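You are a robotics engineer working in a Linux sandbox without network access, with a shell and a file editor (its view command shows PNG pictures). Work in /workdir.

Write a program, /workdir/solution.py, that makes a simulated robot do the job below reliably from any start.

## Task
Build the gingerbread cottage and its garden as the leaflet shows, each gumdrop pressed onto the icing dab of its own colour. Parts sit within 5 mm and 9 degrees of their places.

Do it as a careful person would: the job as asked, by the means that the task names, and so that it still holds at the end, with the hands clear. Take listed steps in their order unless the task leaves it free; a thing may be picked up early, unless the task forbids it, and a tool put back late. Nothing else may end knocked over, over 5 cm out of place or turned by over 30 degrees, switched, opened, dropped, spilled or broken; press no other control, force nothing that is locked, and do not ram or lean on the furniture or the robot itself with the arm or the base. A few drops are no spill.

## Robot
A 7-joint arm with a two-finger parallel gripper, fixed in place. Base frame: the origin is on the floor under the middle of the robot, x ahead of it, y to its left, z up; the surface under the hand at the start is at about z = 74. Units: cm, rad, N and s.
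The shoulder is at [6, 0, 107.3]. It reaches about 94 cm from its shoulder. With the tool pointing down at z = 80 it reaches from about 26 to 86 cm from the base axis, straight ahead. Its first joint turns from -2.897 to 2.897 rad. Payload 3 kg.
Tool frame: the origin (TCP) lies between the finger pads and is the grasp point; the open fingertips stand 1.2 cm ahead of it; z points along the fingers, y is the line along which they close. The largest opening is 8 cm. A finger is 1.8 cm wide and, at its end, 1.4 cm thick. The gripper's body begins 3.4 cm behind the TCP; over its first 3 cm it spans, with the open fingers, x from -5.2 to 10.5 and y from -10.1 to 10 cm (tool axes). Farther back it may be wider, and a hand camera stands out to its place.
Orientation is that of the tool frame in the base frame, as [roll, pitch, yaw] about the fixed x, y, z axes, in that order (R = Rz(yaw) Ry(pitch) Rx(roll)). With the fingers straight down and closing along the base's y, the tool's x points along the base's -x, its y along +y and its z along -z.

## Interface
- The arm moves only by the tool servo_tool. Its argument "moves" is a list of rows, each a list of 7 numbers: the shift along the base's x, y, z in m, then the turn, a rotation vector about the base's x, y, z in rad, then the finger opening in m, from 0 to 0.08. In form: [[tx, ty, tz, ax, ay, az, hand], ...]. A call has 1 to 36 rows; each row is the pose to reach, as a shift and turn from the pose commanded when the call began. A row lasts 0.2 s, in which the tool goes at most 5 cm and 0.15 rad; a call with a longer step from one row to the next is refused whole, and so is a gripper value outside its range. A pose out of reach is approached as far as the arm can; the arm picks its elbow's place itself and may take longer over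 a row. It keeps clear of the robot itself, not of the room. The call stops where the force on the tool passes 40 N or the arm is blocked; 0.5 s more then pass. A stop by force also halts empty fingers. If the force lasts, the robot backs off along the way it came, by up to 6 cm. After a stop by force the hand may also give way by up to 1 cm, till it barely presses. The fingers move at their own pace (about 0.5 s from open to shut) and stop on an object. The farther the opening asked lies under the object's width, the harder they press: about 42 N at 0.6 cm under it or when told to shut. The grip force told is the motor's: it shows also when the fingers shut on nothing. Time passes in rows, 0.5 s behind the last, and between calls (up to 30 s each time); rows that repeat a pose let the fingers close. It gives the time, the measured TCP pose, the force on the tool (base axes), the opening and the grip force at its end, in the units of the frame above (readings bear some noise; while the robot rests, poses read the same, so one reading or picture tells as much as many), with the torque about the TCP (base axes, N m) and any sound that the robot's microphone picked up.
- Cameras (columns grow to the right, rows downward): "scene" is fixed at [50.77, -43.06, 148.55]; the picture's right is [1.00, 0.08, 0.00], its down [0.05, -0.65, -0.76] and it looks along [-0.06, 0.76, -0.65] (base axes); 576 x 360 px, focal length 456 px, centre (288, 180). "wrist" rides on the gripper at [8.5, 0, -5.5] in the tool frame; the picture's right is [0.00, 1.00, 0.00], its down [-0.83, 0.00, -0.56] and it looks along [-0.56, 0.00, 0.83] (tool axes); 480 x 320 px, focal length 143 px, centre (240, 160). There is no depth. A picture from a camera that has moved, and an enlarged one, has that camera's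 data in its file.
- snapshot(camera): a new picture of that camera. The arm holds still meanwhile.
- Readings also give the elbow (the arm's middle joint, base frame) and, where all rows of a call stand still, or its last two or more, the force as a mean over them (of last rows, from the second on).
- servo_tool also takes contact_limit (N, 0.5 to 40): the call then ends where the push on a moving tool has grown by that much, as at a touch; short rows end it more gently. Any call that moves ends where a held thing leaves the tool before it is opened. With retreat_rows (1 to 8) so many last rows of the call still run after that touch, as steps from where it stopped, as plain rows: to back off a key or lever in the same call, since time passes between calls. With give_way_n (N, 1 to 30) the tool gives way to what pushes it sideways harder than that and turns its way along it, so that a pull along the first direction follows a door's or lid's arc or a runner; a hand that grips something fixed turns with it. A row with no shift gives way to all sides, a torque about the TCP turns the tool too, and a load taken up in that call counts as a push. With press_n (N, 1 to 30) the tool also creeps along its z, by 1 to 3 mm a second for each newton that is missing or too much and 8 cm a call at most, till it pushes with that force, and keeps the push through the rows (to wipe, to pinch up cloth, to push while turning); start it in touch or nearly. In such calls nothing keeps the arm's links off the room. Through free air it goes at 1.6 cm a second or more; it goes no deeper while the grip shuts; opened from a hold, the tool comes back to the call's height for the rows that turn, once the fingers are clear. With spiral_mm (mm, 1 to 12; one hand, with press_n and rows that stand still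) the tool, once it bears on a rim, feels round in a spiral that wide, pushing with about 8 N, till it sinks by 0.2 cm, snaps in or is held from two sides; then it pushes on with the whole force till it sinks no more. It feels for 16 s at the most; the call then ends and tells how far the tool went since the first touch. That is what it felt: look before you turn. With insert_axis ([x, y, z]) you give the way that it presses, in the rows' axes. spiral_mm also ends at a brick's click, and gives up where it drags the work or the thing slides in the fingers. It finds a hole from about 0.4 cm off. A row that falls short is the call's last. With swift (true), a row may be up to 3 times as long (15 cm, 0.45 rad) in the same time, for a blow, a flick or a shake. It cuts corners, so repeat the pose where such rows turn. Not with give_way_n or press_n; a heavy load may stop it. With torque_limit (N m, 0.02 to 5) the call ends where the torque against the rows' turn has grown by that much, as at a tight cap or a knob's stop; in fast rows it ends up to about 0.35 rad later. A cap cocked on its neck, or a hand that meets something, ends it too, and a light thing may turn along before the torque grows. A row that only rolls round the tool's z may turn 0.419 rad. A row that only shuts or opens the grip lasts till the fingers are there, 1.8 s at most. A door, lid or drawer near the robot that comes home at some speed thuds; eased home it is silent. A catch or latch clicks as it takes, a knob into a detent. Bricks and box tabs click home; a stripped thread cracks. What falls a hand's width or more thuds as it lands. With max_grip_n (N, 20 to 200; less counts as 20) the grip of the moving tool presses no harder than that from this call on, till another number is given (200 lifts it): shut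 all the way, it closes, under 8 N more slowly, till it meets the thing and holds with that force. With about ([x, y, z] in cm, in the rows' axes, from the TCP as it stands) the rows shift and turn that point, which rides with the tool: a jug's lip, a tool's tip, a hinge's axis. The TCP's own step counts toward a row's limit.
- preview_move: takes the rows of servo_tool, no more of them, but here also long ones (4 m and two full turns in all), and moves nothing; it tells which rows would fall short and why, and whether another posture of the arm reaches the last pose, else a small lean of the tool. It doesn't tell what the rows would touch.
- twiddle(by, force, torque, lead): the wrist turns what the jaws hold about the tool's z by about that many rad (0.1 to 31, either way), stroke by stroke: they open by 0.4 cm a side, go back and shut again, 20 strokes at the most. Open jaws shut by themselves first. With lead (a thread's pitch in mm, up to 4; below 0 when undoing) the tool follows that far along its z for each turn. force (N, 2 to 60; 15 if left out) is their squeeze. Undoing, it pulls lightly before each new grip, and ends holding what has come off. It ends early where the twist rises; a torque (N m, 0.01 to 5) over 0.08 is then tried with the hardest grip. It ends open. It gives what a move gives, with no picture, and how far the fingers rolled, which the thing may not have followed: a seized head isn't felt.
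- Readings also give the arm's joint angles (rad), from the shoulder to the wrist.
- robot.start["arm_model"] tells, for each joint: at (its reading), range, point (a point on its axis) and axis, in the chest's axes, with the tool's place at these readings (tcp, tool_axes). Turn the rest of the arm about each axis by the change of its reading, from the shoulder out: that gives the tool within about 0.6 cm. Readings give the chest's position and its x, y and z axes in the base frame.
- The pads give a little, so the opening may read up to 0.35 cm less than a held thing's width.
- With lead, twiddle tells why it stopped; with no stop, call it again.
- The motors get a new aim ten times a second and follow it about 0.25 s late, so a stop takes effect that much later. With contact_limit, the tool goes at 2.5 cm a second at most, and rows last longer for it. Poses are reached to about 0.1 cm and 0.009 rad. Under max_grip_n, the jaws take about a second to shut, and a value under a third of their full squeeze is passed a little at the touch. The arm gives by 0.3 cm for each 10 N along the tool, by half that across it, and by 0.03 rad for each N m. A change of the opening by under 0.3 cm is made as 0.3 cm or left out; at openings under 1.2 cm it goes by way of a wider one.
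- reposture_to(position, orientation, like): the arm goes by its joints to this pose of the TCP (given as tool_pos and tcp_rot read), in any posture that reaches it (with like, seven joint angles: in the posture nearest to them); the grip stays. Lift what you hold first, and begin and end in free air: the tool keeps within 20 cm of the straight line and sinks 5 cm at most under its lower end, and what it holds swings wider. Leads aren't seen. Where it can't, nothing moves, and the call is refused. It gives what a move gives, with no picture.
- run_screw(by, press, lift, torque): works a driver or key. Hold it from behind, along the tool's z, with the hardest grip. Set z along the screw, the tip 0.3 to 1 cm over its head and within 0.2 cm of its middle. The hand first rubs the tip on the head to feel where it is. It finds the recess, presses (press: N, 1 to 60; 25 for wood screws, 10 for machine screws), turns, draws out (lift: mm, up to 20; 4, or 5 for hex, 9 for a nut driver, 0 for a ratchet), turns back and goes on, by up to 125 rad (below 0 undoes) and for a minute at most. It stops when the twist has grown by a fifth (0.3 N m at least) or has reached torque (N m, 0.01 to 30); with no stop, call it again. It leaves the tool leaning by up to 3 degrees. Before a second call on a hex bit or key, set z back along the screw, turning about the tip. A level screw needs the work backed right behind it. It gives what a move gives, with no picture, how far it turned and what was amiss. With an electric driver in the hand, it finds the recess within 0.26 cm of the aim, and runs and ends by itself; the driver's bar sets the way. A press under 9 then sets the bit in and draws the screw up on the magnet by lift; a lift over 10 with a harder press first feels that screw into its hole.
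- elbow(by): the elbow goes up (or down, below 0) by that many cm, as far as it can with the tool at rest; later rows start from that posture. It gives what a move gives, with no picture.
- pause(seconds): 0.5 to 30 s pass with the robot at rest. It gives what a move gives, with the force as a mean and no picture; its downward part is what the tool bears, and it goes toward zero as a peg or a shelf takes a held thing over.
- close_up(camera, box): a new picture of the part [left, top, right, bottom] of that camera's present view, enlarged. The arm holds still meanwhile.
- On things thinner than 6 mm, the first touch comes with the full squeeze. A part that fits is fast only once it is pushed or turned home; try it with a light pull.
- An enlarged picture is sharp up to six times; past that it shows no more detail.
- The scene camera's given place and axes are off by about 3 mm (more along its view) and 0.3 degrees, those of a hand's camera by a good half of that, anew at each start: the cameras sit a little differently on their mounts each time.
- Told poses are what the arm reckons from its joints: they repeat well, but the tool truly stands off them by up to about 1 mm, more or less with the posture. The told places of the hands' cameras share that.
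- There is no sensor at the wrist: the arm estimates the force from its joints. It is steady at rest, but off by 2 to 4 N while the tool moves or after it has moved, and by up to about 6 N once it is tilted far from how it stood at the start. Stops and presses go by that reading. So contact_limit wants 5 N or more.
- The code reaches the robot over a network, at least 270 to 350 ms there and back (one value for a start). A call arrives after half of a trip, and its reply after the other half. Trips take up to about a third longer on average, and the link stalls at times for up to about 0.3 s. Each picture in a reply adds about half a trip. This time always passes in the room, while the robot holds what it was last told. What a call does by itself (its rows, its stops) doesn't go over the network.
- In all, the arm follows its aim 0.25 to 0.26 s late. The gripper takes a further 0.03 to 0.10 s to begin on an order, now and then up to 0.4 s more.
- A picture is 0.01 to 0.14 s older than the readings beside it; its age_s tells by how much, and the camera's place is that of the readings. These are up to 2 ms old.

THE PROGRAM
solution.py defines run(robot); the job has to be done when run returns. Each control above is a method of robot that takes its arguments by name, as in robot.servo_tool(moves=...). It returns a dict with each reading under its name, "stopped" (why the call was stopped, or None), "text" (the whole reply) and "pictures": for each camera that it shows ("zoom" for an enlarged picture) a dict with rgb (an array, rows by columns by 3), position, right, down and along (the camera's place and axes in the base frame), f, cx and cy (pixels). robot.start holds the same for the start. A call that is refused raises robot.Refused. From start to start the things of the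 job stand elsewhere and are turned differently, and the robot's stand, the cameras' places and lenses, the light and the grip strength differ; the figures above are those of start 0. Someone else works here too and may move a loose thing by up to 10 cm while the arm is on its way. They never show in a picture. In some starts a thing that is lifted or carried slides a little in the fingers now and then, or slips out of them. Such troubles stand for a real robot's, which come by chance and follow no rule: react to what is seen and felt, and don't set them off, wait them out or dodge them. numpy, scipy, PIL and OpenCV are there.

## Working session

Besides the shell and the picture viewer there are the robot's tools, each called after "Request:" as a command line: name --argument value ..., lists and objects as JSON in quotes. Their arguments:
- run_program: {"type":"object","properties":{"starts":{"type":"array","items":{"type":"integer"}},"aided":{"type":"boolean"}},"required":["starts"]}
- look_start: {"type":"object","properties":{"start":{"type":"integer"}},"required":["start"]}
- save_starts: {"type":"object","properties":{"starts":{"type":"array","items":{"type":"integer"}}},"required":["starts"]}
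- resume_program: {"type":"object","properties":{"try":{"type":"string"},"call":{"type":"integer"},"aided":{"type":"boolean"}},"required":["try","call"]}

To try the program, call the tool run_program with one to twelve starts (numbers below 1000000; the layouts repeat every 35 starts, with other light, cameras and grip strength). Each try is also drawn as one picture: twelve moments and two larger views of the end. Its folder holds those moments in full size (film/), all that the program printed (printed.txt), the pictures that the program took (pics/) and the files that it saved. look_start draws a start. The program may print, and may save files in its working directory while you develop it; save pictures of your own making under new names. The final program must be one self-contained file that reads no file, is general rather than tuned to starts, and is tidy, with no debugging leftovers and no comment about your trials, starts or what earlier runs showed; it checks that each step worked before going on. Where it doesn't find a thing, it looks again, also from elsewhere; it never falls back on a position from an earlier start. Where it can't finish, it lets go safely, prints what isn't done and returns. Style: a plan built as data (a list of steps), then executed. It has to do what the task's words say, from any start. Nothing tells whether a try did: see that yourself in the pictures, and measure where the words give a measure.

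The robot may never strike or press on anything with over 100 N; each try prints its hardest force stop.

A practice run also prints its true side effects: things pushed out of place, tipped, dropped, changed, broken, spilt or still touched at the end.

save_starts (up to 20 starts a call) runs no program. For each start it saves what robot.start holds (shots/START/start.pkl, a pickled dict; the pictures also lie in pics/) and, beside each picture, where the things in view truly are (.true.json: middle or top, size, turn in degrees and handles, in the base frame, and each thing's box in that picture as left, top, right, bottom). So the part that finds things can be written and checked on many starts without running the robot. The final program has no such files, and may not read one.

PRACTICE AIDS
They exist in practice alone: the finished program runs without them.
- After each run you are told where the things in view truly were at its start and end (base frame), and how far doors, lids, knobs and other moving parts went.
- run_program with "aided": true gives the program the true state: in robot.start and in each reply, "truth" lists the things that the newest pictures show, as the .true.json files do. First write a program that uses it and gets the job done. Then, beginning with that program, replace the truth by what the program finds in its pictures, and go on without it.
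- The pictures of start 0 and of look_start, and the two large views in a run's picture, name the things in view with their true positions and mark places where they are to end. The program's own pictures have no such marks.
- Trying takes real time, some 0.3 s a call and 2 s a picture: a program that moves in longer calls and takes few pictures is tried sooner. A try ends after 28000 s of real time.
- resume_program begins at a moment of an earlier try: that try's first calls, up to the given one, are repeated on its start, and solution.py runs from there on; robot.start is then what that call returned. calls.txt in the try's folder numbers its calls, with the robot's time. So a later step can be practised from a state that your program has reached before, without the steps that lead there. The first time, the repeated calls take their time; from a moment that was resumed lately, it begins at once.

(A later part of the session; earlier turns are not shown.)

Request:
run_program --starts '[192,201]' --aided true

```text
start 192: the program ran to its end; ended at 772 s after 482 calls; force stops 0; side effects: gb fence1 broken; gb ridge broken; picture: runs/189_start192/film.png
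truly, at the start (base frame, cm): iced cake board middle [48.1, 44.4, 75.1], turned -43.0 degrees; gingerbread side wall middle [33.3, 65.2, 78.2], turned 21.0 degrees; doorway gable middle [30.6, 72.2, 79.7], turned 21.0 degrees; gingerbread roof panel middle [22.6, 52.9, 75.0], turned 57.0 degrees; gingerbread fence middle [66.3, 35.5, 76.9], turned 45.0 degrees; gingerbread side wall middle [34.7, 61.6, 78.2], turned 21.0 degrees; window gable middle [32.0, 68.7, 79.7], turned 21.0 degrees; gingerbread roof panel middle [9.2, 71.0, 75.0], turned -91.0 degrees; gingerbread fence middle [68.9, 33.0, 76.9], turned 45.0 degrees; forked tree half middle [76.5, 25.3, 78.8], turned 45.0 degrees; pointed tree half middle [74.0, 27.9, 79.1], turned 45.0 degrees; red gingerbread door middle [71.4, 30.4, 77.3], turned 45.0 degrees; wafer roll middle [75.9, 9.5, 74.7], turned -79.0 degrees; red gumdrop middle [43.4, 24.7, 75.0], turned -80.0 degrees; yellow gumdrop middle [68.8, 47.1, 75.0], turned -6.0 degrees; green gumdrop middle [56.7, 9.2, 75.0], turned -125.0 degrees
truly, at the end (base frame, cm): iced cake board middle [48.1, 44.4, 75.1], turned -43.0 degrees; gingerbread side wall middle [33.3, 65.1, 78.2], turned 24.0 degrees; doorway gable middle [30.4, 72.1, 79.7], turned 24.0 degrees; gingerbread roof panel middle [19.8, 58.1, 75.0], turned 55.0 degrees; gingerbread fence middle [66.9, 35.9, 76.9], turned 47.0 degrees; gingerbread side wall middle [34.7, 61.5, 78.2], turned 24.0 degrees; window gable middle [31.8, 68.6, 79.7], turned 24.0 degrees; gingerbread roof panel middle [9.2, 71.0, 75.0], turned -91.0 degrees; gingerbread fence middle [-133.9, -2156.7, -5997.9], turned 47.0 degrees; forked tree half middle [76.7, 25.2, 78.8], turned 47.0 degrees; pointed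 tree half middle [80.6, 34.9, 76.2], turned -132.0 degrees; red gingerbread door middle [71.3, 30.0, 77.3], turned 49.0 degrees; wafer roll middle [-416.7, -2439.6, -6000.0], turned -78.0 degrees; red gumdrop middle [43.4, 24.7, 75.0], turned -80.0 degrees; yellow gumdrop middle [68.8, 47.1, 75.0], turned -6.0 degrees; green gumdrop middle [56.7, 9.2, 75.0], turned -125.0 degrees
 | wall ok9.2 | wall ok8.9 | windo ok8.3 | doorw ok8.3 | door ok6.9 | roof ok12.9 | roof ?1 has been moved | wafer X2 | forke ok8.1 | point ok8.3 | fence X2 | fence ok8.6 | red g ok12.2

start 201: the program ran to its end; ended at 863 s after 532 calls; force stops 0; side effects: none; picture: runs/189_start201/film.png
truly, at the start (base frame, cm): iced cake board middle [46.8, 31.6, 75.1], turned 46.0 degrees; gingerbread side wall middle [33.9, 53.1, 78.2], turned 54.0 degrees; doorway gable middle [27.7, 57.5, 79.7], turned 54.0 degrees; gingerbread roof panel middle [20.4, 40.4, 75.0], turned 82.0 degrees; gingerbread fence middle [64.0, 24.8, 76.9], turned 46.0 degrees; gingerbread side wall middle [37.0, 50.9, 78.2], turned 54.0 degrees; window gable middle [30.8, 55.3, 79.7], turned 54.0 degrees; gingerbread roof panel middle [19.3, 66.7, 75.0], turned 9.0 degrees; gingerbread fence middle [66.6, 22.3, 76.9], turned 46.0 degrees; forked tree half middle [74.4, 14.8, 78.8], turned 46.0 degrees; pointed tree half middle [71.8, 17.3, 79.1], turned 46.0 degrees; red gingerbread door middle [69.2, 19.8, 77.3], turned 46.0 degrees; wafer roll middle [52.7, 2.3, 74.7], turned 110.0 degrees; red gumdrop middle [63.8, 12.9, 75.5], turned 71.0 degrees; yellow gumdrop middle [59.7, 15.9, 75.5], turned 91.0 degrees; green gumdrop middle [78.9, 9.2, 75.0], turned 172.0 degrees
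truly, at the end (base frame, cm): iced cake board middle [46.8, 31.6, 75.1], turned 46.0 degrees; gingerbread side wall middle [33.9, 53.3, 78.2], turned 55.0 degrees; doorway gable middle [27.6, 57.7, 79.7], turned 55.0 degrees; gingerbread roof panel middle [20.4, 40.3, 75.0], turned 82.0 degrees; gingerbread fence middle [64.4, 25.0, 76.9], turned 52.0 degrees; gingerbread side wall middle [37.0, 51.1, 78.2], turned 55.0 degrees; window gable middle [30.7, 55.4, 79.7], turned 56.0 degrees; gingerbread roof panel middle [19.3, 66.7, 75.0], turned 9.0 degrees; gingerbread fence middle [66.5, 22.0, 76.9], turned 51.0 degrees; forked tree half middle [74.8, 15.0, 78.8], turned 49.0 degrees; pointed tree half middle [71.8, 17.0, 79.1], turned 50.0 degrees; red gingerbread door middle [69.0, 19.2, 77.3], turned 51.0 degrees; wafer roll middle [52.7, 2.3, 74.7], turned 110.0 degrees; red gumdrop middle [63.8, 13.0, 75.5], turned 72.0 degrees; yellow gumdrop middle [59.6, 16.1, 75.5], turned 91.0 degrees; green gumdrop middle [78.9, 9.2, 75.0], turned 172.0 degrees
 | wall ok8.6 | wall ok7.9 | windo ok8.0 | doorw ok8.5 | door ok7.2 | roof ok12.3 | roof ok12.1 | wafer ok8.7 | forke ok8.3 | point ok7.8 | fence ok8.0 | fence ok8.4 | red g ok12.2
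```

```bash
cd /workdir; ls; cat mk.sh; wc -l src/*; ls runs | tail -8
```

```text
__pycache__
dev
mk.sh
pics
runs
shots
solution.py
src
start0
stats.py
#!/bin/sh
cd /workdir; cat src/*.py dev/main.py $1 > solution.py; python3 -m py_compile solution.py && python3 -m pyflakes solution.py 2>/dev/null; true
  227 src/a_core.py
  177 src/b_shapes.py
  270 src/c_view.py
  280 src/d_scene.py
  110 src/e_plan.py
  491 src/f_build.py
 1555 total
185_start201
186_start192
186_start201
187_start192
188_start192
188_start201
189_start192
189_start201
```

```bash
cd /workdir; cat src/e_plan.py; cat src/f_build.py | head -330
```

```text
# ------------------------------------------------------------------ the plan

Grip = namedtuple("Grip", "holds opening squeeze width turns")
# depth: how far the part sinks in; play: how far the hand may end short; corner: the one that enters a slot first
Way = namedtuple("Way", "entry descent depth play corner press", defaults=(0.0, 0.7, None, False))
# onto: the biscuits that the part locks into, if they are still free to lean
Step = namedtuple("Step", "part goal way onto", defaults=(None,))

LEANS = np.arange(-5, 6) * 0.15


def holds(xs, zs, headings=(np.pi,), tilts=LEANS, rolls=(0,), cost=0.0, off_centre=0.015, shallow=0.3):
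    """Poses of the tool in a part's axes, with the pads' middle at x, z; the first of each is the best liked."""
    return [(cost + off_centre * x ** 2 + shallow * (z - zs[0]) + 2 * abs(roll),
             shift(x, 0, z) @ hand_down(heading, tilt) @ rot(x=roll) @ shift(z=-0.3))
            for x, z, heading, tilt, roll in itertools.product(xs, zs, headings, tilts, rolls)]


def by_faces(xs, zs, opening=1.5, ends=()):
    options = [hold for places, tilts in ((xs, LEANS), (ends, LEANS / 4))
               for hold in holds(places, zs, (np.pi, 0), tilts, off_centre=0.25, shallow=1.3)]
    return Grip(options, opening, 0.49, 0.6, 2)


def by_sweet():
    """Holds on a roof panel's middle sweet, as deep as they can be with the fingertips 2 mm off the panel."""
    return [hold for heading, tilts, cost in ((np.pi, np.r_[LEANS - 0.05, LEANS + 0.05], 0.0), (np.pi / 2, LEANS, 0.3))
            for tilt in tilts for hold in holds([0], [0.8 + 0.9 * (np.cos(tilt) + abs(np.sin(tilt)))], [heading], [tilt], cost=cost)]


# squeeze: the opening that is asked for to grip (a biscuit bears no more than the lightest grip);
# width: of the part between the jaws; turns: the ways round in which it is the same
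GRIPS = {
    "wall": by_faces([0], [6.35]),
    "window gable": by_faces([0], [8.7, 9.2]),
    "doorway gable": by_faces([0], [8.7, 9.2]),
    "door": by_faces([0, 0.6, -0.6], [4.7, 5.0, 5.25], 1.3),
    "forked tree": by_faces([0], [7.2, 7.6]),
    "pointed tree": by_faces([0], [8.2]),
    "fence": by_faces([0, 0.75, -0.75, 1.5, -1.5, 2.2, -2.2], [3.0, 3.3, 3.6, 3.9], ends=[2.8, -2.8]),
    "roof": Grip(by_sweet(), 2.5, 1.44, 1.66, 2),
    "wafer": Grip(holds([0, 2.5, -2.5, 4.5, -4.5], [1.12, 1.35], rolls=(0, 0.13, -0.13, 0.24, -0.24)), 2.4, 1.2, 1.4, 2),
    **{colour + " gumdrop": Grip(holds([0], [1.42, 1.65]), 3.2, 1.75, 2.0, 24) for colour in DABS},
}


def half_foot(shape):
    return np.abs(shape.cloud[shape.cloud[:, 2] < 0.1, 0]).max()


def into_slot(shape, goal):
    """One corner of the foot enters first and is pushed against the slot's end, which guides the other corner in.

    The part drops the last bit, as bending snaps it.
    """
    reach = half_foot(shape)
    slant = np.clip(0.3 / reach, 0.08, 0.22)

    def corner(inward, height, tilt):
        return goal @ shift(reach - inward, 0, height) @ rot(y=tilt) @ shift(-reach)

    descent = [corner(0.3, 0.6, slant), corner(-0.2, 0.6, slant), corner(-0.25, 0.55, 0.65 * slant),
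               corner(-0.3, 0.45, 0.3 * slant), goal @ shift(0.3, 0, 0.33) @ rot(y=-0.12 / shape.high[2])]
    return Way(corner(0.3, 1.35, slant), descent, 1.0, 0.2, np.array([reach, 0, 0]))


def over_notches(top, depth):
    """Down from above the other biscuits' top; at depth the notches begin to close round the biscuits."""
    def way(_, goal):
        return Way(shift(z=top + 0.8) @ goal, [shift(z=depth + 0.3) @ goal, shift(z=0.2) @ goal], depth, 1.0)

    return way


def onto_rests(_, goal):
    return Way(shift(z=1.7) @ goal, [shift(z=0.22) @ goal])


def onto_icing(_, goal):
    return Way(shift(z=1.2) @ goal, [shift(z=0.05) @ goal], press=True)


def slot(index):
    x, y, half_x, half_y = SLOTS[index]
    return shift(x, y, -1.0) @ rot(z=np.pi / 2 * (half_y > half_x))


def roof(side):
    """A panel on the gables' slopes, against the stops at the eaves."""
    return HOUSE @ rot(z=side) @ shift(6.56, 0, 4.48) @ rot(y=np.radians(40)) @ shift(-4.15)


HOUSE = shift(-4.5, 3.5)
PLAN = [
    Step("wall", slot(0), into_slot),
    Step("wall", slot(1), into_slot),
    Step("window gable", HOUSE @ shift(y=4.8), over_notches(5.9, 2.9), "wall"),
    Step("doorway gable", HOUSE @ shift(y=-4.8), over_notches(5.9, 2.9)),
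    Step("door", slot(2), into_slot),
    Step("roof", roof(0), onto_rests),
    Step("roof", roof(np.pi), onto_rests),
    Step("wafer", HOUSE @ shift(z=9.9) @ rot(z=np.pi / 2), onto_rests),
    Step("forked tree", slot(3), into_slot),
    Step("pointed tree", slot(3) @ shift(z=1.0) @ rot(z=np.pi / 2), over_notches(7.0, 3.4), "forked tree"),
    Step("fence", slot(4), into_slot),
    Step("fence", slot(5), into_slot),
    *(Step(colour + " gumdrop", shift(*DABS[colour], 0.3), onto_icing) for colour in ("red", "yellow", "green", "purple")),
]


# ------------------------------------------------------------------ building

NUDGES = (0, 0, 0.05, -0.05, 0.1, -0.1)
GIVE = 0.03  # cm for each N on the tool


def distance(shape, A, B):
    """How far the shape's farthest-moved point lies apart between two poses."""
    return np.linalg.norm(apply(A, shape.cloud) - apply(B, shape.cloud), axis=1).max()


def stance(thing):
    """The thing's pose once the fingers have closed on it, which stands a leaning biscuit up about its foot.

    A lean that is too slight to last is an error of sight, and then the top is what has been seen well.
    """
    T = thing.T
    tilt = np.arctan2(T[2, 1], T[2, 2])
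    pivot = shift(z=0.7 * thing.shape.high[2] * (abs(tilt) < 0.03))
    return T @ pivot @ rot(x=-tilt) @ inv(pivot) if thing.on_edge else T


def ways_round(thing):
    turns = GRIPS[thing.name].turns
    return [rot(z=2 * np.pi * k / turns) for k in range(turns)]


def awkwardness(tools, boxes, cloud):
    """What speaks against coming down to these poses of the hand: its lean and all that is near it."""
    tools = [shift(z=7) @ tools[0], shift(z=3) @ tools[0], *tools]
    room = np.min([clearance(T, boxes, cloud) for T in tools], 0)
    fingers, body = room[:8].min(), room[8:].min()
    return lean(tools[-1]) ** 2 + 3 * max(0, 0.5 - fingers) ** 2 + 2 * max(0, 1 - body) ** 2 + 3 * (body < 0.22) + 20 * (body < 0.1)


class Builder(Scene):
    """Carries out the steps of the plan."""

    def __init__(self, robot):
        super().__init__(robot)
        self.dragged = np.eye(4)
        self.gripped = None
        self.misses = 0

    def note(self, *a):
        pass

    def around(self, thing, T):
        """The points of all other things near the pose T."""
        cloud = self.obstacles(thing)
        return cloud[np.linalg.norm((cloud - T[:3, 3])[:, :2], axis=1) < 24]

    def strain(self, *tools):
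        """Nothing if the arm reaches these poses, and some way above them, with ease; infinite if it doesn't at all."""
        for cost, margin, rise in ((0, 0.12, 9), (2, 0.04, 3)):
            if all(self.arm.solve(T, margin) is not None for tool in tools for T in (tool, shift(z=rise) @ tool)):
                return cost
        return np.inf

    def choose(self, thing, step, failed):
        """The hold, and the ways round of the part and of its place, that suit both taking and placing it best, if any do."""
        grip = GRIPS[thing.name]
        boxes, body = hand_boxes(grip.opening), np.c_[thing.shape.low, thing.shape.high].reshape(1, 6)
        starts = [stance(thing) @ turn for turn in ways_round(thing)]
        goals = [self.board.T @ step.goal @ turn for turn in ways_round(thing)]
        ways = [step.way(thing.shape, goal) for goal in goals]
        at_start, at_goal = self.around(thing, starts[0]), self.around(thing, goals[0])
        built = [other for other in self.others(thing) if other.carrier is self.board]
        crowding = [20 * max(0, 0.4 - min([clearance(way.entry, body, other.cloud)[0] for other in built], default=1))
                    for way in ways]
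        prisms = [prism for other in built for prism in other.shape.placed(other.T)]

        def taking(k, G):
            tool = starts[k] @ G
            return awkwardness([tool], boxes, at_start) + sum(abs(tool[:3, 1] @ T[:3, 1]) > 0.9 for T in failed), [tool]

        def placing(k, G):
            entry, corner = ways[k].entry, ways[k].corner
            tools = [T @ G for T in (entry, *ways[k].descent[:2], ways[k].descent[-1])]
            cost = awkwardness(tools, boxes, at_goal) + crowding[k]
            if corner is not None:
                eye, corner = (entry @ G @ MOUNT)[:3, 3], apply(entry, [corner * 1.05])
                cost += 0.6 * any(prism.hides(eye, corner)[0] for prism in prisms + thing.shape.placed(entry))
                cost += 0.3 * (1 - unit(eye - corner[0])[2])
            return cost, tools

        def cheapest(rate, G, limit):
            found = (np.inf, 0)
            for (cost, tools), k in sorted(((rate(k, G), k) for k in range(grip.turns)), key=lambda option: option[0][0]):
                if cost < min(limit, found[0]):
                    found = min(found, (cost + self.strain(*tools), k))
            return found

        best = (12.0, None, 0, 0)
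        for cost, G in sorted(grip.holds, key=lambda hold: hold[0] + lean(hold[1]) ** 2):
            if cost + lean(G) ** 2 < best[0]:
                take, start = cheapest(taking, G, best[0] - cost)
                place, goal = cheapest(placing, G, best[0] - cost - take) if take < np.inf else (np.inf, 0)
                if cost + take + place < best[0]:
                    best = (cost + take + place, G, start, goal)
        cost, G, start, goal = best
        if G is None:
            return None
        self.note("choose", thing.name, cost, G[:3, 3], G[2, 0], G[0, 0])
        return G, ways_round(thing)[start], step.goal @ ways_round(thing)[goal]

    def better_places(self, rack):
        """Free places close to the rack's own, those first where its biscuits are easiest to get at."""
        arm, parts = self.arm, [thing for thing in self.others() if thing.carrier is rack]
        view, rest = self.camera.shoot(box_round(rack.T[:3, 3], 17)), self.obstacles(rack, *parts)
        tall, low = cKDTree(rest[rest[:, 2] > TABLE + 6, :2]), cKDTree(rest[rest[:, 2] < TABLE + 3, :2])
        ground = rack.T[:3, 3] + np.mgrid[-19:19:0.5, -19:19:0.5, 0:1].reshape(3, -1).T
        ground = ground[view.shows(ground, self.blockers(rack) + rack.shape.placed(rack.T))]
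        ground = ground[likeness(view.sample(view.project(ground)[None])[0], "table") < 0.1]

        def covered(T):
            return (np.abs(apply(inv(T), ground)[:, :2]) < rack.shape.high[:2] + 0.5).all(1)

        def free(T):
            return (covered(T) & ~covered(rack.T)).sum() < 6 and low.query(apply(T, rack.shape.cloud)[:, :2])[0].min() > 0.9

        def bother(T):
            places = apply(T, [part.local[:3, 3] for part in parts])
            return sum(max(0, arm.radius(place) - 76) ** 2 + max(0, 13 - tall.query(place[:2])[0]) ** 2 for place in places)

        places = [shift(far * np.cos(way), far * np.sin(way)) @ rack.T @ inv(self.dragged) @ rot(z=turn)
                  for far in (2.5, 4.2) for way in np.arange(16) * np.pi / 8 for turn in (0, 0.2, -0.2, 0.4, -0.4)]
        return sorted((T for T in places if all(map(free, arm.line(rack.T, T, 2.0, 0.3)))), key=bother)

    def within_reach(self, thing, step, T):
        """Whether the part could be taken and placed if its rack stood at T."""
        rack, now = thing.carrier, thing.carrier.T
        rack.T = T
        choice = self.choose(thing, step, [])
        rack.T = now
        return choice is not None

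    def make_room(self, thing, step):
        """Drags the part's rack by one of its ends, never far from where it first stood, till the hand gets at the part."""
        arm, rack = self.arm, thing.carrier
        boxes, cloud = hand_boxes(8.0), self.obstacles(rack)
        rest = self.obstacles(rack, *(other for other in self.things if other.carrier is rack))
        grips = [shift(0, y, 2.2) @ hand_down(heading, tilt)
                 for y in (7.2, 4.5, -4.5, -7.2) for heading in (np.pi / 2, -np.pi / 2) for tilt in LEANS]
        grips = sorted(((awkwardness([rack.T @ G], boxes, cloud), G) for G in grips), key=lambda grip: grip[0])
        for T in self.better_places(rack)[:30]:
            G = next((G for cost, G in grips
                      if cost + awkwardness([T @ G], boxes, rest) < 3 and not self.strain(rack.T @ G, T @ G)), None)
            if G is not None and self.within_reach(thing, step, T):
                arm.jaws(8.0)
                self.travel(shift(z=4) @ rack.T @ G)
                self.refit(rack, [self.camera.shoot(rack.cloud)], 0.5)
                self.note("drag", (inv(rack.T) @ T)[:3, 3], rotvec(inv(rack.T) @ T), G[:3, 3], lean(G))
                if not arm.move(shift(z=2) @ rack.T @ G, rack.T @ G, step=0.6, contact_limit=8):
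                    arm.jaws(7.2)
                    arm.move(T @ G, step=0.4, contact_limit=12)
                    self.dragged = self.dragged @ inv(rack.T) @ arm.aim @ inv(G)
                    rack.T = arm.aim @ inv(G)
                    arm.jaws(8.0)
                arm.move(shift(z=4) @ arm.aim, step=1.2)
                return

    def size_up(self, thing, G, overview=None):
        """Brings the open fingers above the part and measures it from there."""
        if thing.on_edge:
            self.arm.jaws(0.0)
        self.arm.jaws(GRIPS[thing.name].opening)
        self.travel(shift(z=3.5) @ stance(thing) @ G)
        view = self.camera.shoot(thing.cloud)
        if not (self.refit(thing, [view], 0.7, IN_RACK, 0.6) if thing.on_edge
                else self.refit(thing, [view], 0.6) and self.refit(thing, [overview, view], 0.4)):
            raise Trouble(f"the {thing.name} has been moved")

    def askew(self, thing, G):
        """Turns about the upright through the pads: the one in which the jaws close, and the one back that frees the biscuit.

        Jaws that meet a loose biscuit flat on can crack it. If they close a little askew, its slot brakes them.
        """
        if not thing.on_edge:
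            return shift(), shift()
        axis, play = shift(*(stance(thing) @ G)[:3, 3]), 0.07 / half_foot(thing.shape)
        boxes, cloud = hand_boxes(GRIPS[thing.name].opening), self.around(thing, thing.T)
        options = [[axis @ rot(z=side * angle) @ inv(axis) for angle in (0.03 + 1.5 * play, -0.7 * play)] for side in (1, -1)]
        return min(options, key=lambda turns: awkwardness([turns[0] @ stance(thing) @ G], boxes, cloud))

    def close_on(self, thing, G):
        """Lowers the fingers round the part and grips it."""
        arm, grip, tool = self.arm, GRIPS[thing.name], stance(thing) @ G
        turn, back = self.askew(thing, G)
        mouth = turn @ shift(*(thing.T @ G - tool)[:3, 3]) @ tool
        arm.move(shift(z=3) @ mouth, shift(z=2) @ mouth, step=1.5)
        if arm.move(mouth, turn @ tool, step=0.6, contact_limit=8):
            raise Trouble(f"the fingers met something beside the {thing.name}")
        self.held, self.hold, self.gripped = thing, inv(G), inv(G)
        arm.jaws(grip.squeeze)
        self.note("wedged", arm.gap, arm.reply["finger_force"])
        if thing.on_edge:
            arm.move(back @ tool, back @ tool, tool, swing=0.025)
        self.note("gripped", arm.gap, arm.reply["finger_force"])
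        if "crash" in arm.heard or not self.has_hold() or abs(arm.gap - grip.width) > 0.05 + 0.05 * grip.width:
            self.let_go()
            raise Trouble(f"the fingers missed the {thing.name}")
        if thing.on_edge:
            off = inv(stance(thing)) @ self.camera.shoot(thing.cloud).tool @ inv(G)
            self.note("off", off[:3, 3], rotvec(off))
            self.hold = self.gripped = inv(pose(off[:3, 3] * [1, 0, 1], rotvec(off) * [0, 1, 0]) @ G)

    def take(self, thing, step, failed):
        """Finds the part, grips and lifts it. Returns its place on the board, the way round that suits the grip."""
        overview = self.locate(thing.carrier or thing)
        if thing.carrier and failed:
            overview = self.examine(thing)
        choice = self.choose(thing, step, failed)
        if choice is None:
            if thing.carrier and thing.carrier.name == "small rack":
                self.make_room(thing, step)
            raise Trouble(f"the {thing.name} can't be reached")
        G, turn, goal = choice
        thing.T = thing.T @ turn
        self.size_up(thing, G, overview)
        failed.append(stance(thing) @ G)
        self.close_on(thing, G)
        self.arm.move(shift(z=0.5) @ self.arm.aim, shift(z=3.5) @ self.arm.aim, step=1.0)
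        self.check_grip()
        return goal

    def straighten(self, thing):
        """Grips and frees a biscuit on the board if a miss has left it leaning."""
        place, choice = thing.local, self.choose(thing, thing.step, [])
        if choice is not None:
            G, turn, _ = choice
            thing.local = place @ turn
            try:
                self.size_up(thing, G)
                self.note("straighten", thing.T[2, 1])
                if abs(thing.T[2, 1]) > 0.025:
                    thing.local = place @ turn @ rot(x=thing.T[2, 1])
                    self.close_on(thing, G)
                    self.let_go()
            finally:
                thing.local = place

    def has_hold(self):
        return self.arm.grip_force > 0.6

    def check_grip(self):
        if not self.has_hold():
            raise Trouble(f"the {self.held.name} has slipped out of the fingers")

    def let_go(self):
        self.arm.jaws(GRIPS[self.held.name].opening)
        self.held = None
        self.arm.move(shift(z=0.6) @ self.arm.aim, shift(z=4) @ self.arm.aim, step=1.2)

    def sites(self, goal, way):
        """The edges that the held biscuit has to meet: those of its slot, or of each biscuit that it locks into."""
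        place, built = cKDTree(apply(goal, self.held.shape.cloud)), [other for other in self.others() if other.carrier is self.board]
        for thing in built if way.corner is None else [self.board]:
            T, colours = inv(self.board.T) @ thing.T, thing.shape.colours
            rows = thing.shape.marks @ T[:3, :3].T
            rows[:, 0] += T[:3, 3]
            near = (place.query(rows[:, 0])[0] < 1.9) & (colours != "foil")
            if near.any():
                yield Shape(self.board.shape.prisms[:1], [(colour, rows[near & (colours == colour)]) for colour in set(colours[near])])

    def sight(self, goal, way, afresh=False):
        """Measures the board and the part in the fingers together. Returns whether the board is where it was thought to be.

        A biscuit has to meet narrow openings, so for it the edges round those have the last word.
        """
        self.check_grip()
        thing, board, seen = self.held, self.board, True
        cloud, centre = apply(self.arm.aim @ self.hold, thing.shape.cloud), (board.T @ goal)[:3, 3]
        views = [self.camera.shoot(np.r_[cloud, box_round(centre, 9 if afresh or not thing.on_edge else 3)])]
        if way.corner is not None and not afresh:
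            views.append(self.camera.shoot(box_round(apply(board.T @ goal, way.corner + UP), 2)))
        if afresh or not thing.on_edge:
            seen = self.refit(board, views, 0.7 if afresh else 0.25, [0.3, 0.3, 0.03, 0.001, 0.001, 0.008])
        if seen and thing.on_edge:
            at = shift(*goal[:3, 3])
            fits = [adjust(views, site, lambda x, _: board.T @ at @ pose(x[:3], x[3] * UP) @ inv(at),
                           [0.1, 0.1, 0.02, 0.002], 0.35, self.blockers(board), blur=0.1) for site in self.sites(goal, way)]
            self.note("site", *(value for pair in fits for value in pair))
            numbers = np.mean([numbers for numbers, share in fits if share > 0.5] or np.zeros((1, 4)), 0)
            board.T = board.T @ at @ pose(numbers[:3], numbers[3] * UP) @ inv(at)
        blockers, slid = self.blockers(thing), 0.0
        if way.corner is None:
            slid = slide(views[0], thing.shape, self.gripped, blockers)
            slack = [0.08, 0.02, 0.08, 0.004, 0.006 if thing.on_edge else 0.03, 0.004, 0.01]
        else:
            slack = [0.02, 0.02, 0.02, 0.004, 0.006, 0.004, 0.05 + 0.3 * np.sin(lean(self.arm.aim))]

        def hold(x):
            return pose(x[:3], x[3:6]) @ shift(z=slid) @ self.gripped @ shift(x[6])

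        numbers, share = adjust(views, thing.shape, lambda x, view: view.tool @ hold(x), slack, 0.35, blockers)
        self.hold = hold(numbers)
        self.note("slid" if slid else "sight", seen, slid, share, numbers[:3], numbers[3:])
        return seen

    def reach_for(self, T):
        """The tool's pose that brings the held part to the pose T on the board."""
        return self.board.T @ T @ inv(self.hold)

    def hover(self, goal, way):
        """Carries the part to above its place, higher than all that is built, and makes sure of the board."""
        tallest = max(other.cloud[:, 2].max() for other in self.others() if self.board in (other, other.carrier))
        rise = max(3, tallest + 1.5 - apply(self.board.T @ way.entry, self.held.shape.cloud)[:, 2].min())
        for _ in range(2):
            self.travel(self.reach_for(shift(z=rise) @ way.entry))
            if self.sight(goal, way, afresh=True):
                return
            self.locate(self.board)

    def peek(self, goal, way):
        """If the cottage hides the slot from the camera, draws the hand back for a look at it."""
        middle, entry = apply(self.board.T @ goal, [1.1 * UP]), self.reach_for(shift(z=way.depth + 0.5) @ goal)
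        away = unit((entry - entry @ MOUNT)[:3, 3] * (1 - UP))
        prisms = [prism for other in self.others() if other.carrier is self.board for prism in other.shape.placed(other.T)]
        for back in (0, 7, 9):
            tool = shift(*back * away + 1.5 * UP) @ entry
            if not any(prism.hides((tool @ MOUNT)[:3, 3], middle)[0] for prism in prisms):
                if back and not self.strain(tool):
                    self.travel(tool)
                    self.sight(goal, way)
                return

    def line_up(self, goal, way):
```

```bash
cd /workdir; sed -n 330,500p src/f_build.py; cat dev/main.py
```

```text
    def line_up(self, goal, way):
        """Brings the held part to the start of its way in."""
        for _ in range(3):
            tool = self.reach_for(way.entry)
            self.arm.move(shift(z=0.6) @ tool, step=1.5)
            self.arm.move(tool, step=0.3)
            self.sight(goal, way)
            T = inv(self.board.T) @ self.arm.aim @ self.hold
            self.note("entry", (inv(way.entry) @ T)[:3, 3], distance(self.held.shape, T, way.entry))
            if distance(self.held.shape, T, way.entry) < 0.2:
                return

    def sink(self, depth):
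        """Takes note that the part hangs lower in the fingers by depth."""
        tool = self.arm.aim
        self.hold = self.gripped = inv(tool) @ shift(z=-depth) @ tool @ self.gripped

    def gauge(self, goal, way):
        """Stands the held biscuit on the icing beside its slot, which either shows or undoes a slide in the fingers."""
        arm, cloud = self.arm, self.around(self.held, self.board.T @ goal)
        self.hold = self.gripped
        tool = max((self.reach_for(goal @ shift(0, side, way.depth)) for side in (1.1, -1.1)),
                   key=lambda T: clearance(T, hand_boxes(arm.gap), cloud).min())
        arm.move(shift(z=2.2) @ tool, step=1.5)
        arm.move(shift(z=1.1) @ tool, step=0.4)
        stop = arm.move(tool, tool, step=0.2, contact_limit=8)
        self.note("gauge", stop and "STOP", arm.tool[2, 3] - tool[2, 3], arm.force)
        self.sink(max(0, arm.tool[2, 3] - tool[2, 3] - 0.04))
        arm.move(shift(z=0.5) @ arm.aim, step=0.25)
        self.sight(goal, way)

    def seat(self, goal, way):
        """Lowers the held part into its place; a hand that ends too high has met something on the way."""
        arm = self.arm
        free, start, tools = arm.force[2], arm.aim, [self.reach_for(T) for T in (way.entry, *way.descent) for _ in range(2)]
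        pace = dict(step=0.4) if way.corner is None else dict(step=0.14, swing=0.02)
        for poses in (tools, tools[-2:]):
            stop = arm.move(*poses, contact_limit=9, **pace)
            self.check_grip()
            short = arm.tool[2, 3] - tools[-1][2, 3] + GIVE * max(0, arm.force[2] - free)
            self.note("stage", stop and "STOP", short, arm.force[2] - free, (inv(tools[-1]) @ arm.tool)[:3, 3])
            if not (stop and way.play < short < 0.35):
                break
        if short > way.play:
            self.misses += 1
            self.sink(min(0, arm.tool[2, 3] - self.reach_for(shift(z=way.depth) @ goal)[2, 3]))
            arm.move(shift(z=max(0, start[2, 3] - arm.aim[2, 3])) @ arm.aim, step=0.6)
            raise Trouble(f"the {self.held.name} doesn't go into its place")

    def inspect(self, thing, goal):
        """Makes sure that the part that has been let go sits in its place."""
        thing.carrier, thing.local = self.board, goal
        self.examine(thing)
        error = inv(goal) @ thing.local
        off, turned = np.linalg.norm(apply(error, thing.shape.middle) - thing.shape.middle), np.linalg.norm(rotvec(error))
        self.note("inspect", off, turned)
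        if off > 0.38 or turned > 0.12:
            raise Trouble(f"the {thing.name} doesn't sit in its place")

    def press(self, thing):
        """Pushes on the gumdrop's top with the shut fingers, a little harder each time, until it snaps fast."""
        arm, top = self.arm, shift(*apply(thing.T, thing.shape.high[2] * UP))
        boxes, cloud, heading = hand_boxes(0.0), self.around(thing, top), arm.stance(arm.aim)[2]
        options = [(0.02 * abs(turn), top @ hand_down(heading + turn, tilt) @ shift(-0.58 * np.sign(tilt), 0, -1.2))
                   for turn in np.arange(-12, 12) * np.pi / 12 for tilt in LEANS]
        options.sort(key=lambda option: option[0] + awkwardness([shift(z=-0.2) @ option[1]], boxes, cloud))
        tool = next((T for _, T in options if not self.strain(T)), None)
        if tool is None:
            raise Trouble(f"the {thing.name} can't be reached")
        arm.jaws(0.0)
        self.travel(shift(z=1.5) @ tool)
        arm.move(shift(z=0.3) @ tool, step=0.6)
        for depth in np.arange(0.3, 2.0, 0.15):
            stop = arm.move(shift(z=-depth) @ tool, shift(z=-depth) @ tool, step=0.15)
            self.note("press", lean(tool), depth, arm.force, arm.tool[2, 3] - tool[2, 3])
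            if stop or "snap" in arm.heard or arm.force[2] > 28 or arm.tool[2, 3] < tool[2, 3] - 0.7:
                break
        arm.move(shift(z=0.5) @ tool, shift(z=4) @ tool, step=1.2)
        if "snap" not in arm.heard:
            raise Trouble(f"the {thing.name} doesn't snap on")

    def put_back(self):
        """Brings the held part down to where it came from; its rack may have been moved meanwhile."""
        thing, rack = self.held, self.held.carrier
        before = rack and rack.T
        if rack:
            self.locate(rack)
        self.travel(shift(z=3) @ stance(thing) @ inv(self.hold))
        view = self.camera.shoot((rack or thing).cloud)
        if rack:
            self.refit(rack, [view], 0.4, [0.1, 0.1, 0.02, 0.001, 0.001, 0.003])
            if distance(rack.shape, before, rack.T) < 0.5:
                rack.T = before
        tool = stance(thing) @ inv(self.hold)
        self.arm.move(shift(z=2) @ tool, shift(z=0.45 if thing.on_edge else 0.15) @ tool, step=0.25, contact_limit=8)

    def recover(self):
        """Frees the hand after trouble."""
        arm, thing = self.arm, self.held
        arm.move(shift(z=2) @ arm.aim, step=1.0)
        if thing and self.has_hold():
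            self.put_back()
        if thing:
            if not thing.carrier:
                thing.T = shift(*(arm.aim[:3, 3] - thing.T[:3, 3])[:2]) @ thing.T
            self.let_go()

    def withdraw(self):
        """Lifts the hand well clear of everything."""
        arm = self.arm
        try:
            if self.held:
                self.recover()
            self.travel(shift(*arm.polar(arm.azimuth(arm.aim[:3, 3]), 50, TABLE + 34)) @ hand_down(arm.stance(arm.aim)[2]))
        except (Trouble, arm.robot.Refused) as trouble:
            print(f"The hand couldn't withdraw: {trouble}.")

    def do(self, step):
        """Carries out one step, starting it afresh after trouble."""
        thing = next(thing for thing in self.things if thing.name == step.part and thing.step is None)
        failed, self.misses, self.arm.heard = [], 0, ""
        for attempts_left in range(5, -1, -1):
            try:
                if attempts_left < 5:
                    self.recover()
                for other in self.things:
                    if self.misses and other.name == step.onto:
                        self.straighten(other)
                goal = self.take(thing, step, failed)
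                way = step.way(thing.shape, goal @ shift(y=NUDGES[self.misses]))
                self.hover(goal, way)
                if way.corner is not None:
                    self.peek(goal, way)
                    self.gauge(goal, way)
                self.line_up(goal, way)
                self.seat(goal, way)
                self.let_go()
                self.inspect(thing, goal)
                if way.press and "snap" not in self.arm.heard:
                    self.press(thing)
                if "crash" in self.arm.heard:
                    raise Trouble("something broke")
                thing.step, thing.local = step, goal
                return
            except Trouble as trouble:
                self.note("trouble", trouble)
                if "crash" in self.arm.heard:
                    raise Trouble("something broke") from trouble
                if not attempts_left:
                    raise


def run(robot):
    builder, to_do = Builder(robot), list(PLAN)
    try:
        builder.survey()
        while to_do:
            builder.do(to_do[0])
            to_do.pop(0)
    except (Trouble, robot.Refused) as trouble:
        print(f"Stopped because {trouble}. Not done: {', '.join(step.part for step in to_do)}.")
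    builder.withdraw()

# ---- dev hook
import pickle, traceback, copy, time as _time
_LOG=open('log.txt','w')
def _f(x):
    if isinstance(x,(np.ndarray,np.floating,float)): return str(np.round(x,3).tolist()).replace(', ',' ')
    return str(x)
class Spy:
    def __init__(s,r): s._r=r; s.start=r.start; s.Refused=r.Refused; s.n=0; s.now=r.start.get('truth',[]); s.rec=[('start',{},s.slim(r.start))]
    def slim(s,rep):
        rep=dict(rep); rep['pictures']={k:{a:b for a,b in p.items() if a!='rgb'} for k,p in rep.get('pictures',{}).items()}; return rep
    def __getattr__(s,k):
        f=getattr(s._r,k)
        def g(**kw):
            rep=f(**kw); s.n+=1; s.rec.append((k,kw,s.slim(rep)))
            if rep.get('truth'): s.now=rep['truth']
            for l in rep['text'].split('\n'):
                if 'heard' in l: log('SOUND',l[-100:])
            if rep.get('stopped'): log('STOP',str(rep['stopped'])[:100],rep['contact_force'])
            return rep
        return g
SPY=None
def log(*a): _LOG.write(f'{SPY.n if SPY else 0} '+' '.join(_f(x) for x in a)+'\n'); _LOG.flush()
Builder.note=lambda self,*a: log(*a)
Scene.note=lambda self,*a: log(*a)
_do=Builder.do
def _do2(self,step):
    log('=== STEP',step.part,'clock',self.arm.reply['clock'])
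    SPY.states[SPY.n]=(PLAN_INDEX(step),[(t.name,None if t.carrier is None else self.things.index(t.carrier),t.local) for t in self.things],self.camera.white,self.camera.amend,self.arm.aim,self.arm.opening)
    return _do(self,step)
PLAN_INDEX=lambda step:[k for k,s in enumerate(PLAN) if s is step][0]
Builder.do=_do2
_run=run
def run(robot):
    global SPY
    SPY=Spy(robot); SPY.states={}
    try: _run(SPY)
    except Exception: log('EXC',traceback.format_exc()[-900:])
    finally:
        log('END clock',SPY.rec[-1][2].get('clock')); pickle.dump((SPY.rec,SPY.states),open('rec.pkl','wb')); pickle.dump(SPY.shots,open('shots.pkl','wb'))
_init=Builder.__init__
def _init2(self,robot):
    _init(self,robot); SPY.b=self; SPY.shots={}
Builder.__init__=_init2
_shoot=Camera.shoot
def _shoot2(self,points):
    v=_shoot(self,points); b=SPY.b
    SPY.shots[SPY.n]=([(t.name,None if t.carrier is None else b.things.index(t.carrier),t.local) for t in b.things],None if b.held is None else b.things.index(b.held),b.hold,self.white,self.amend,b.arm.aim,b.arm.gap)
    return v
Camera.shoot=_shoot2
```

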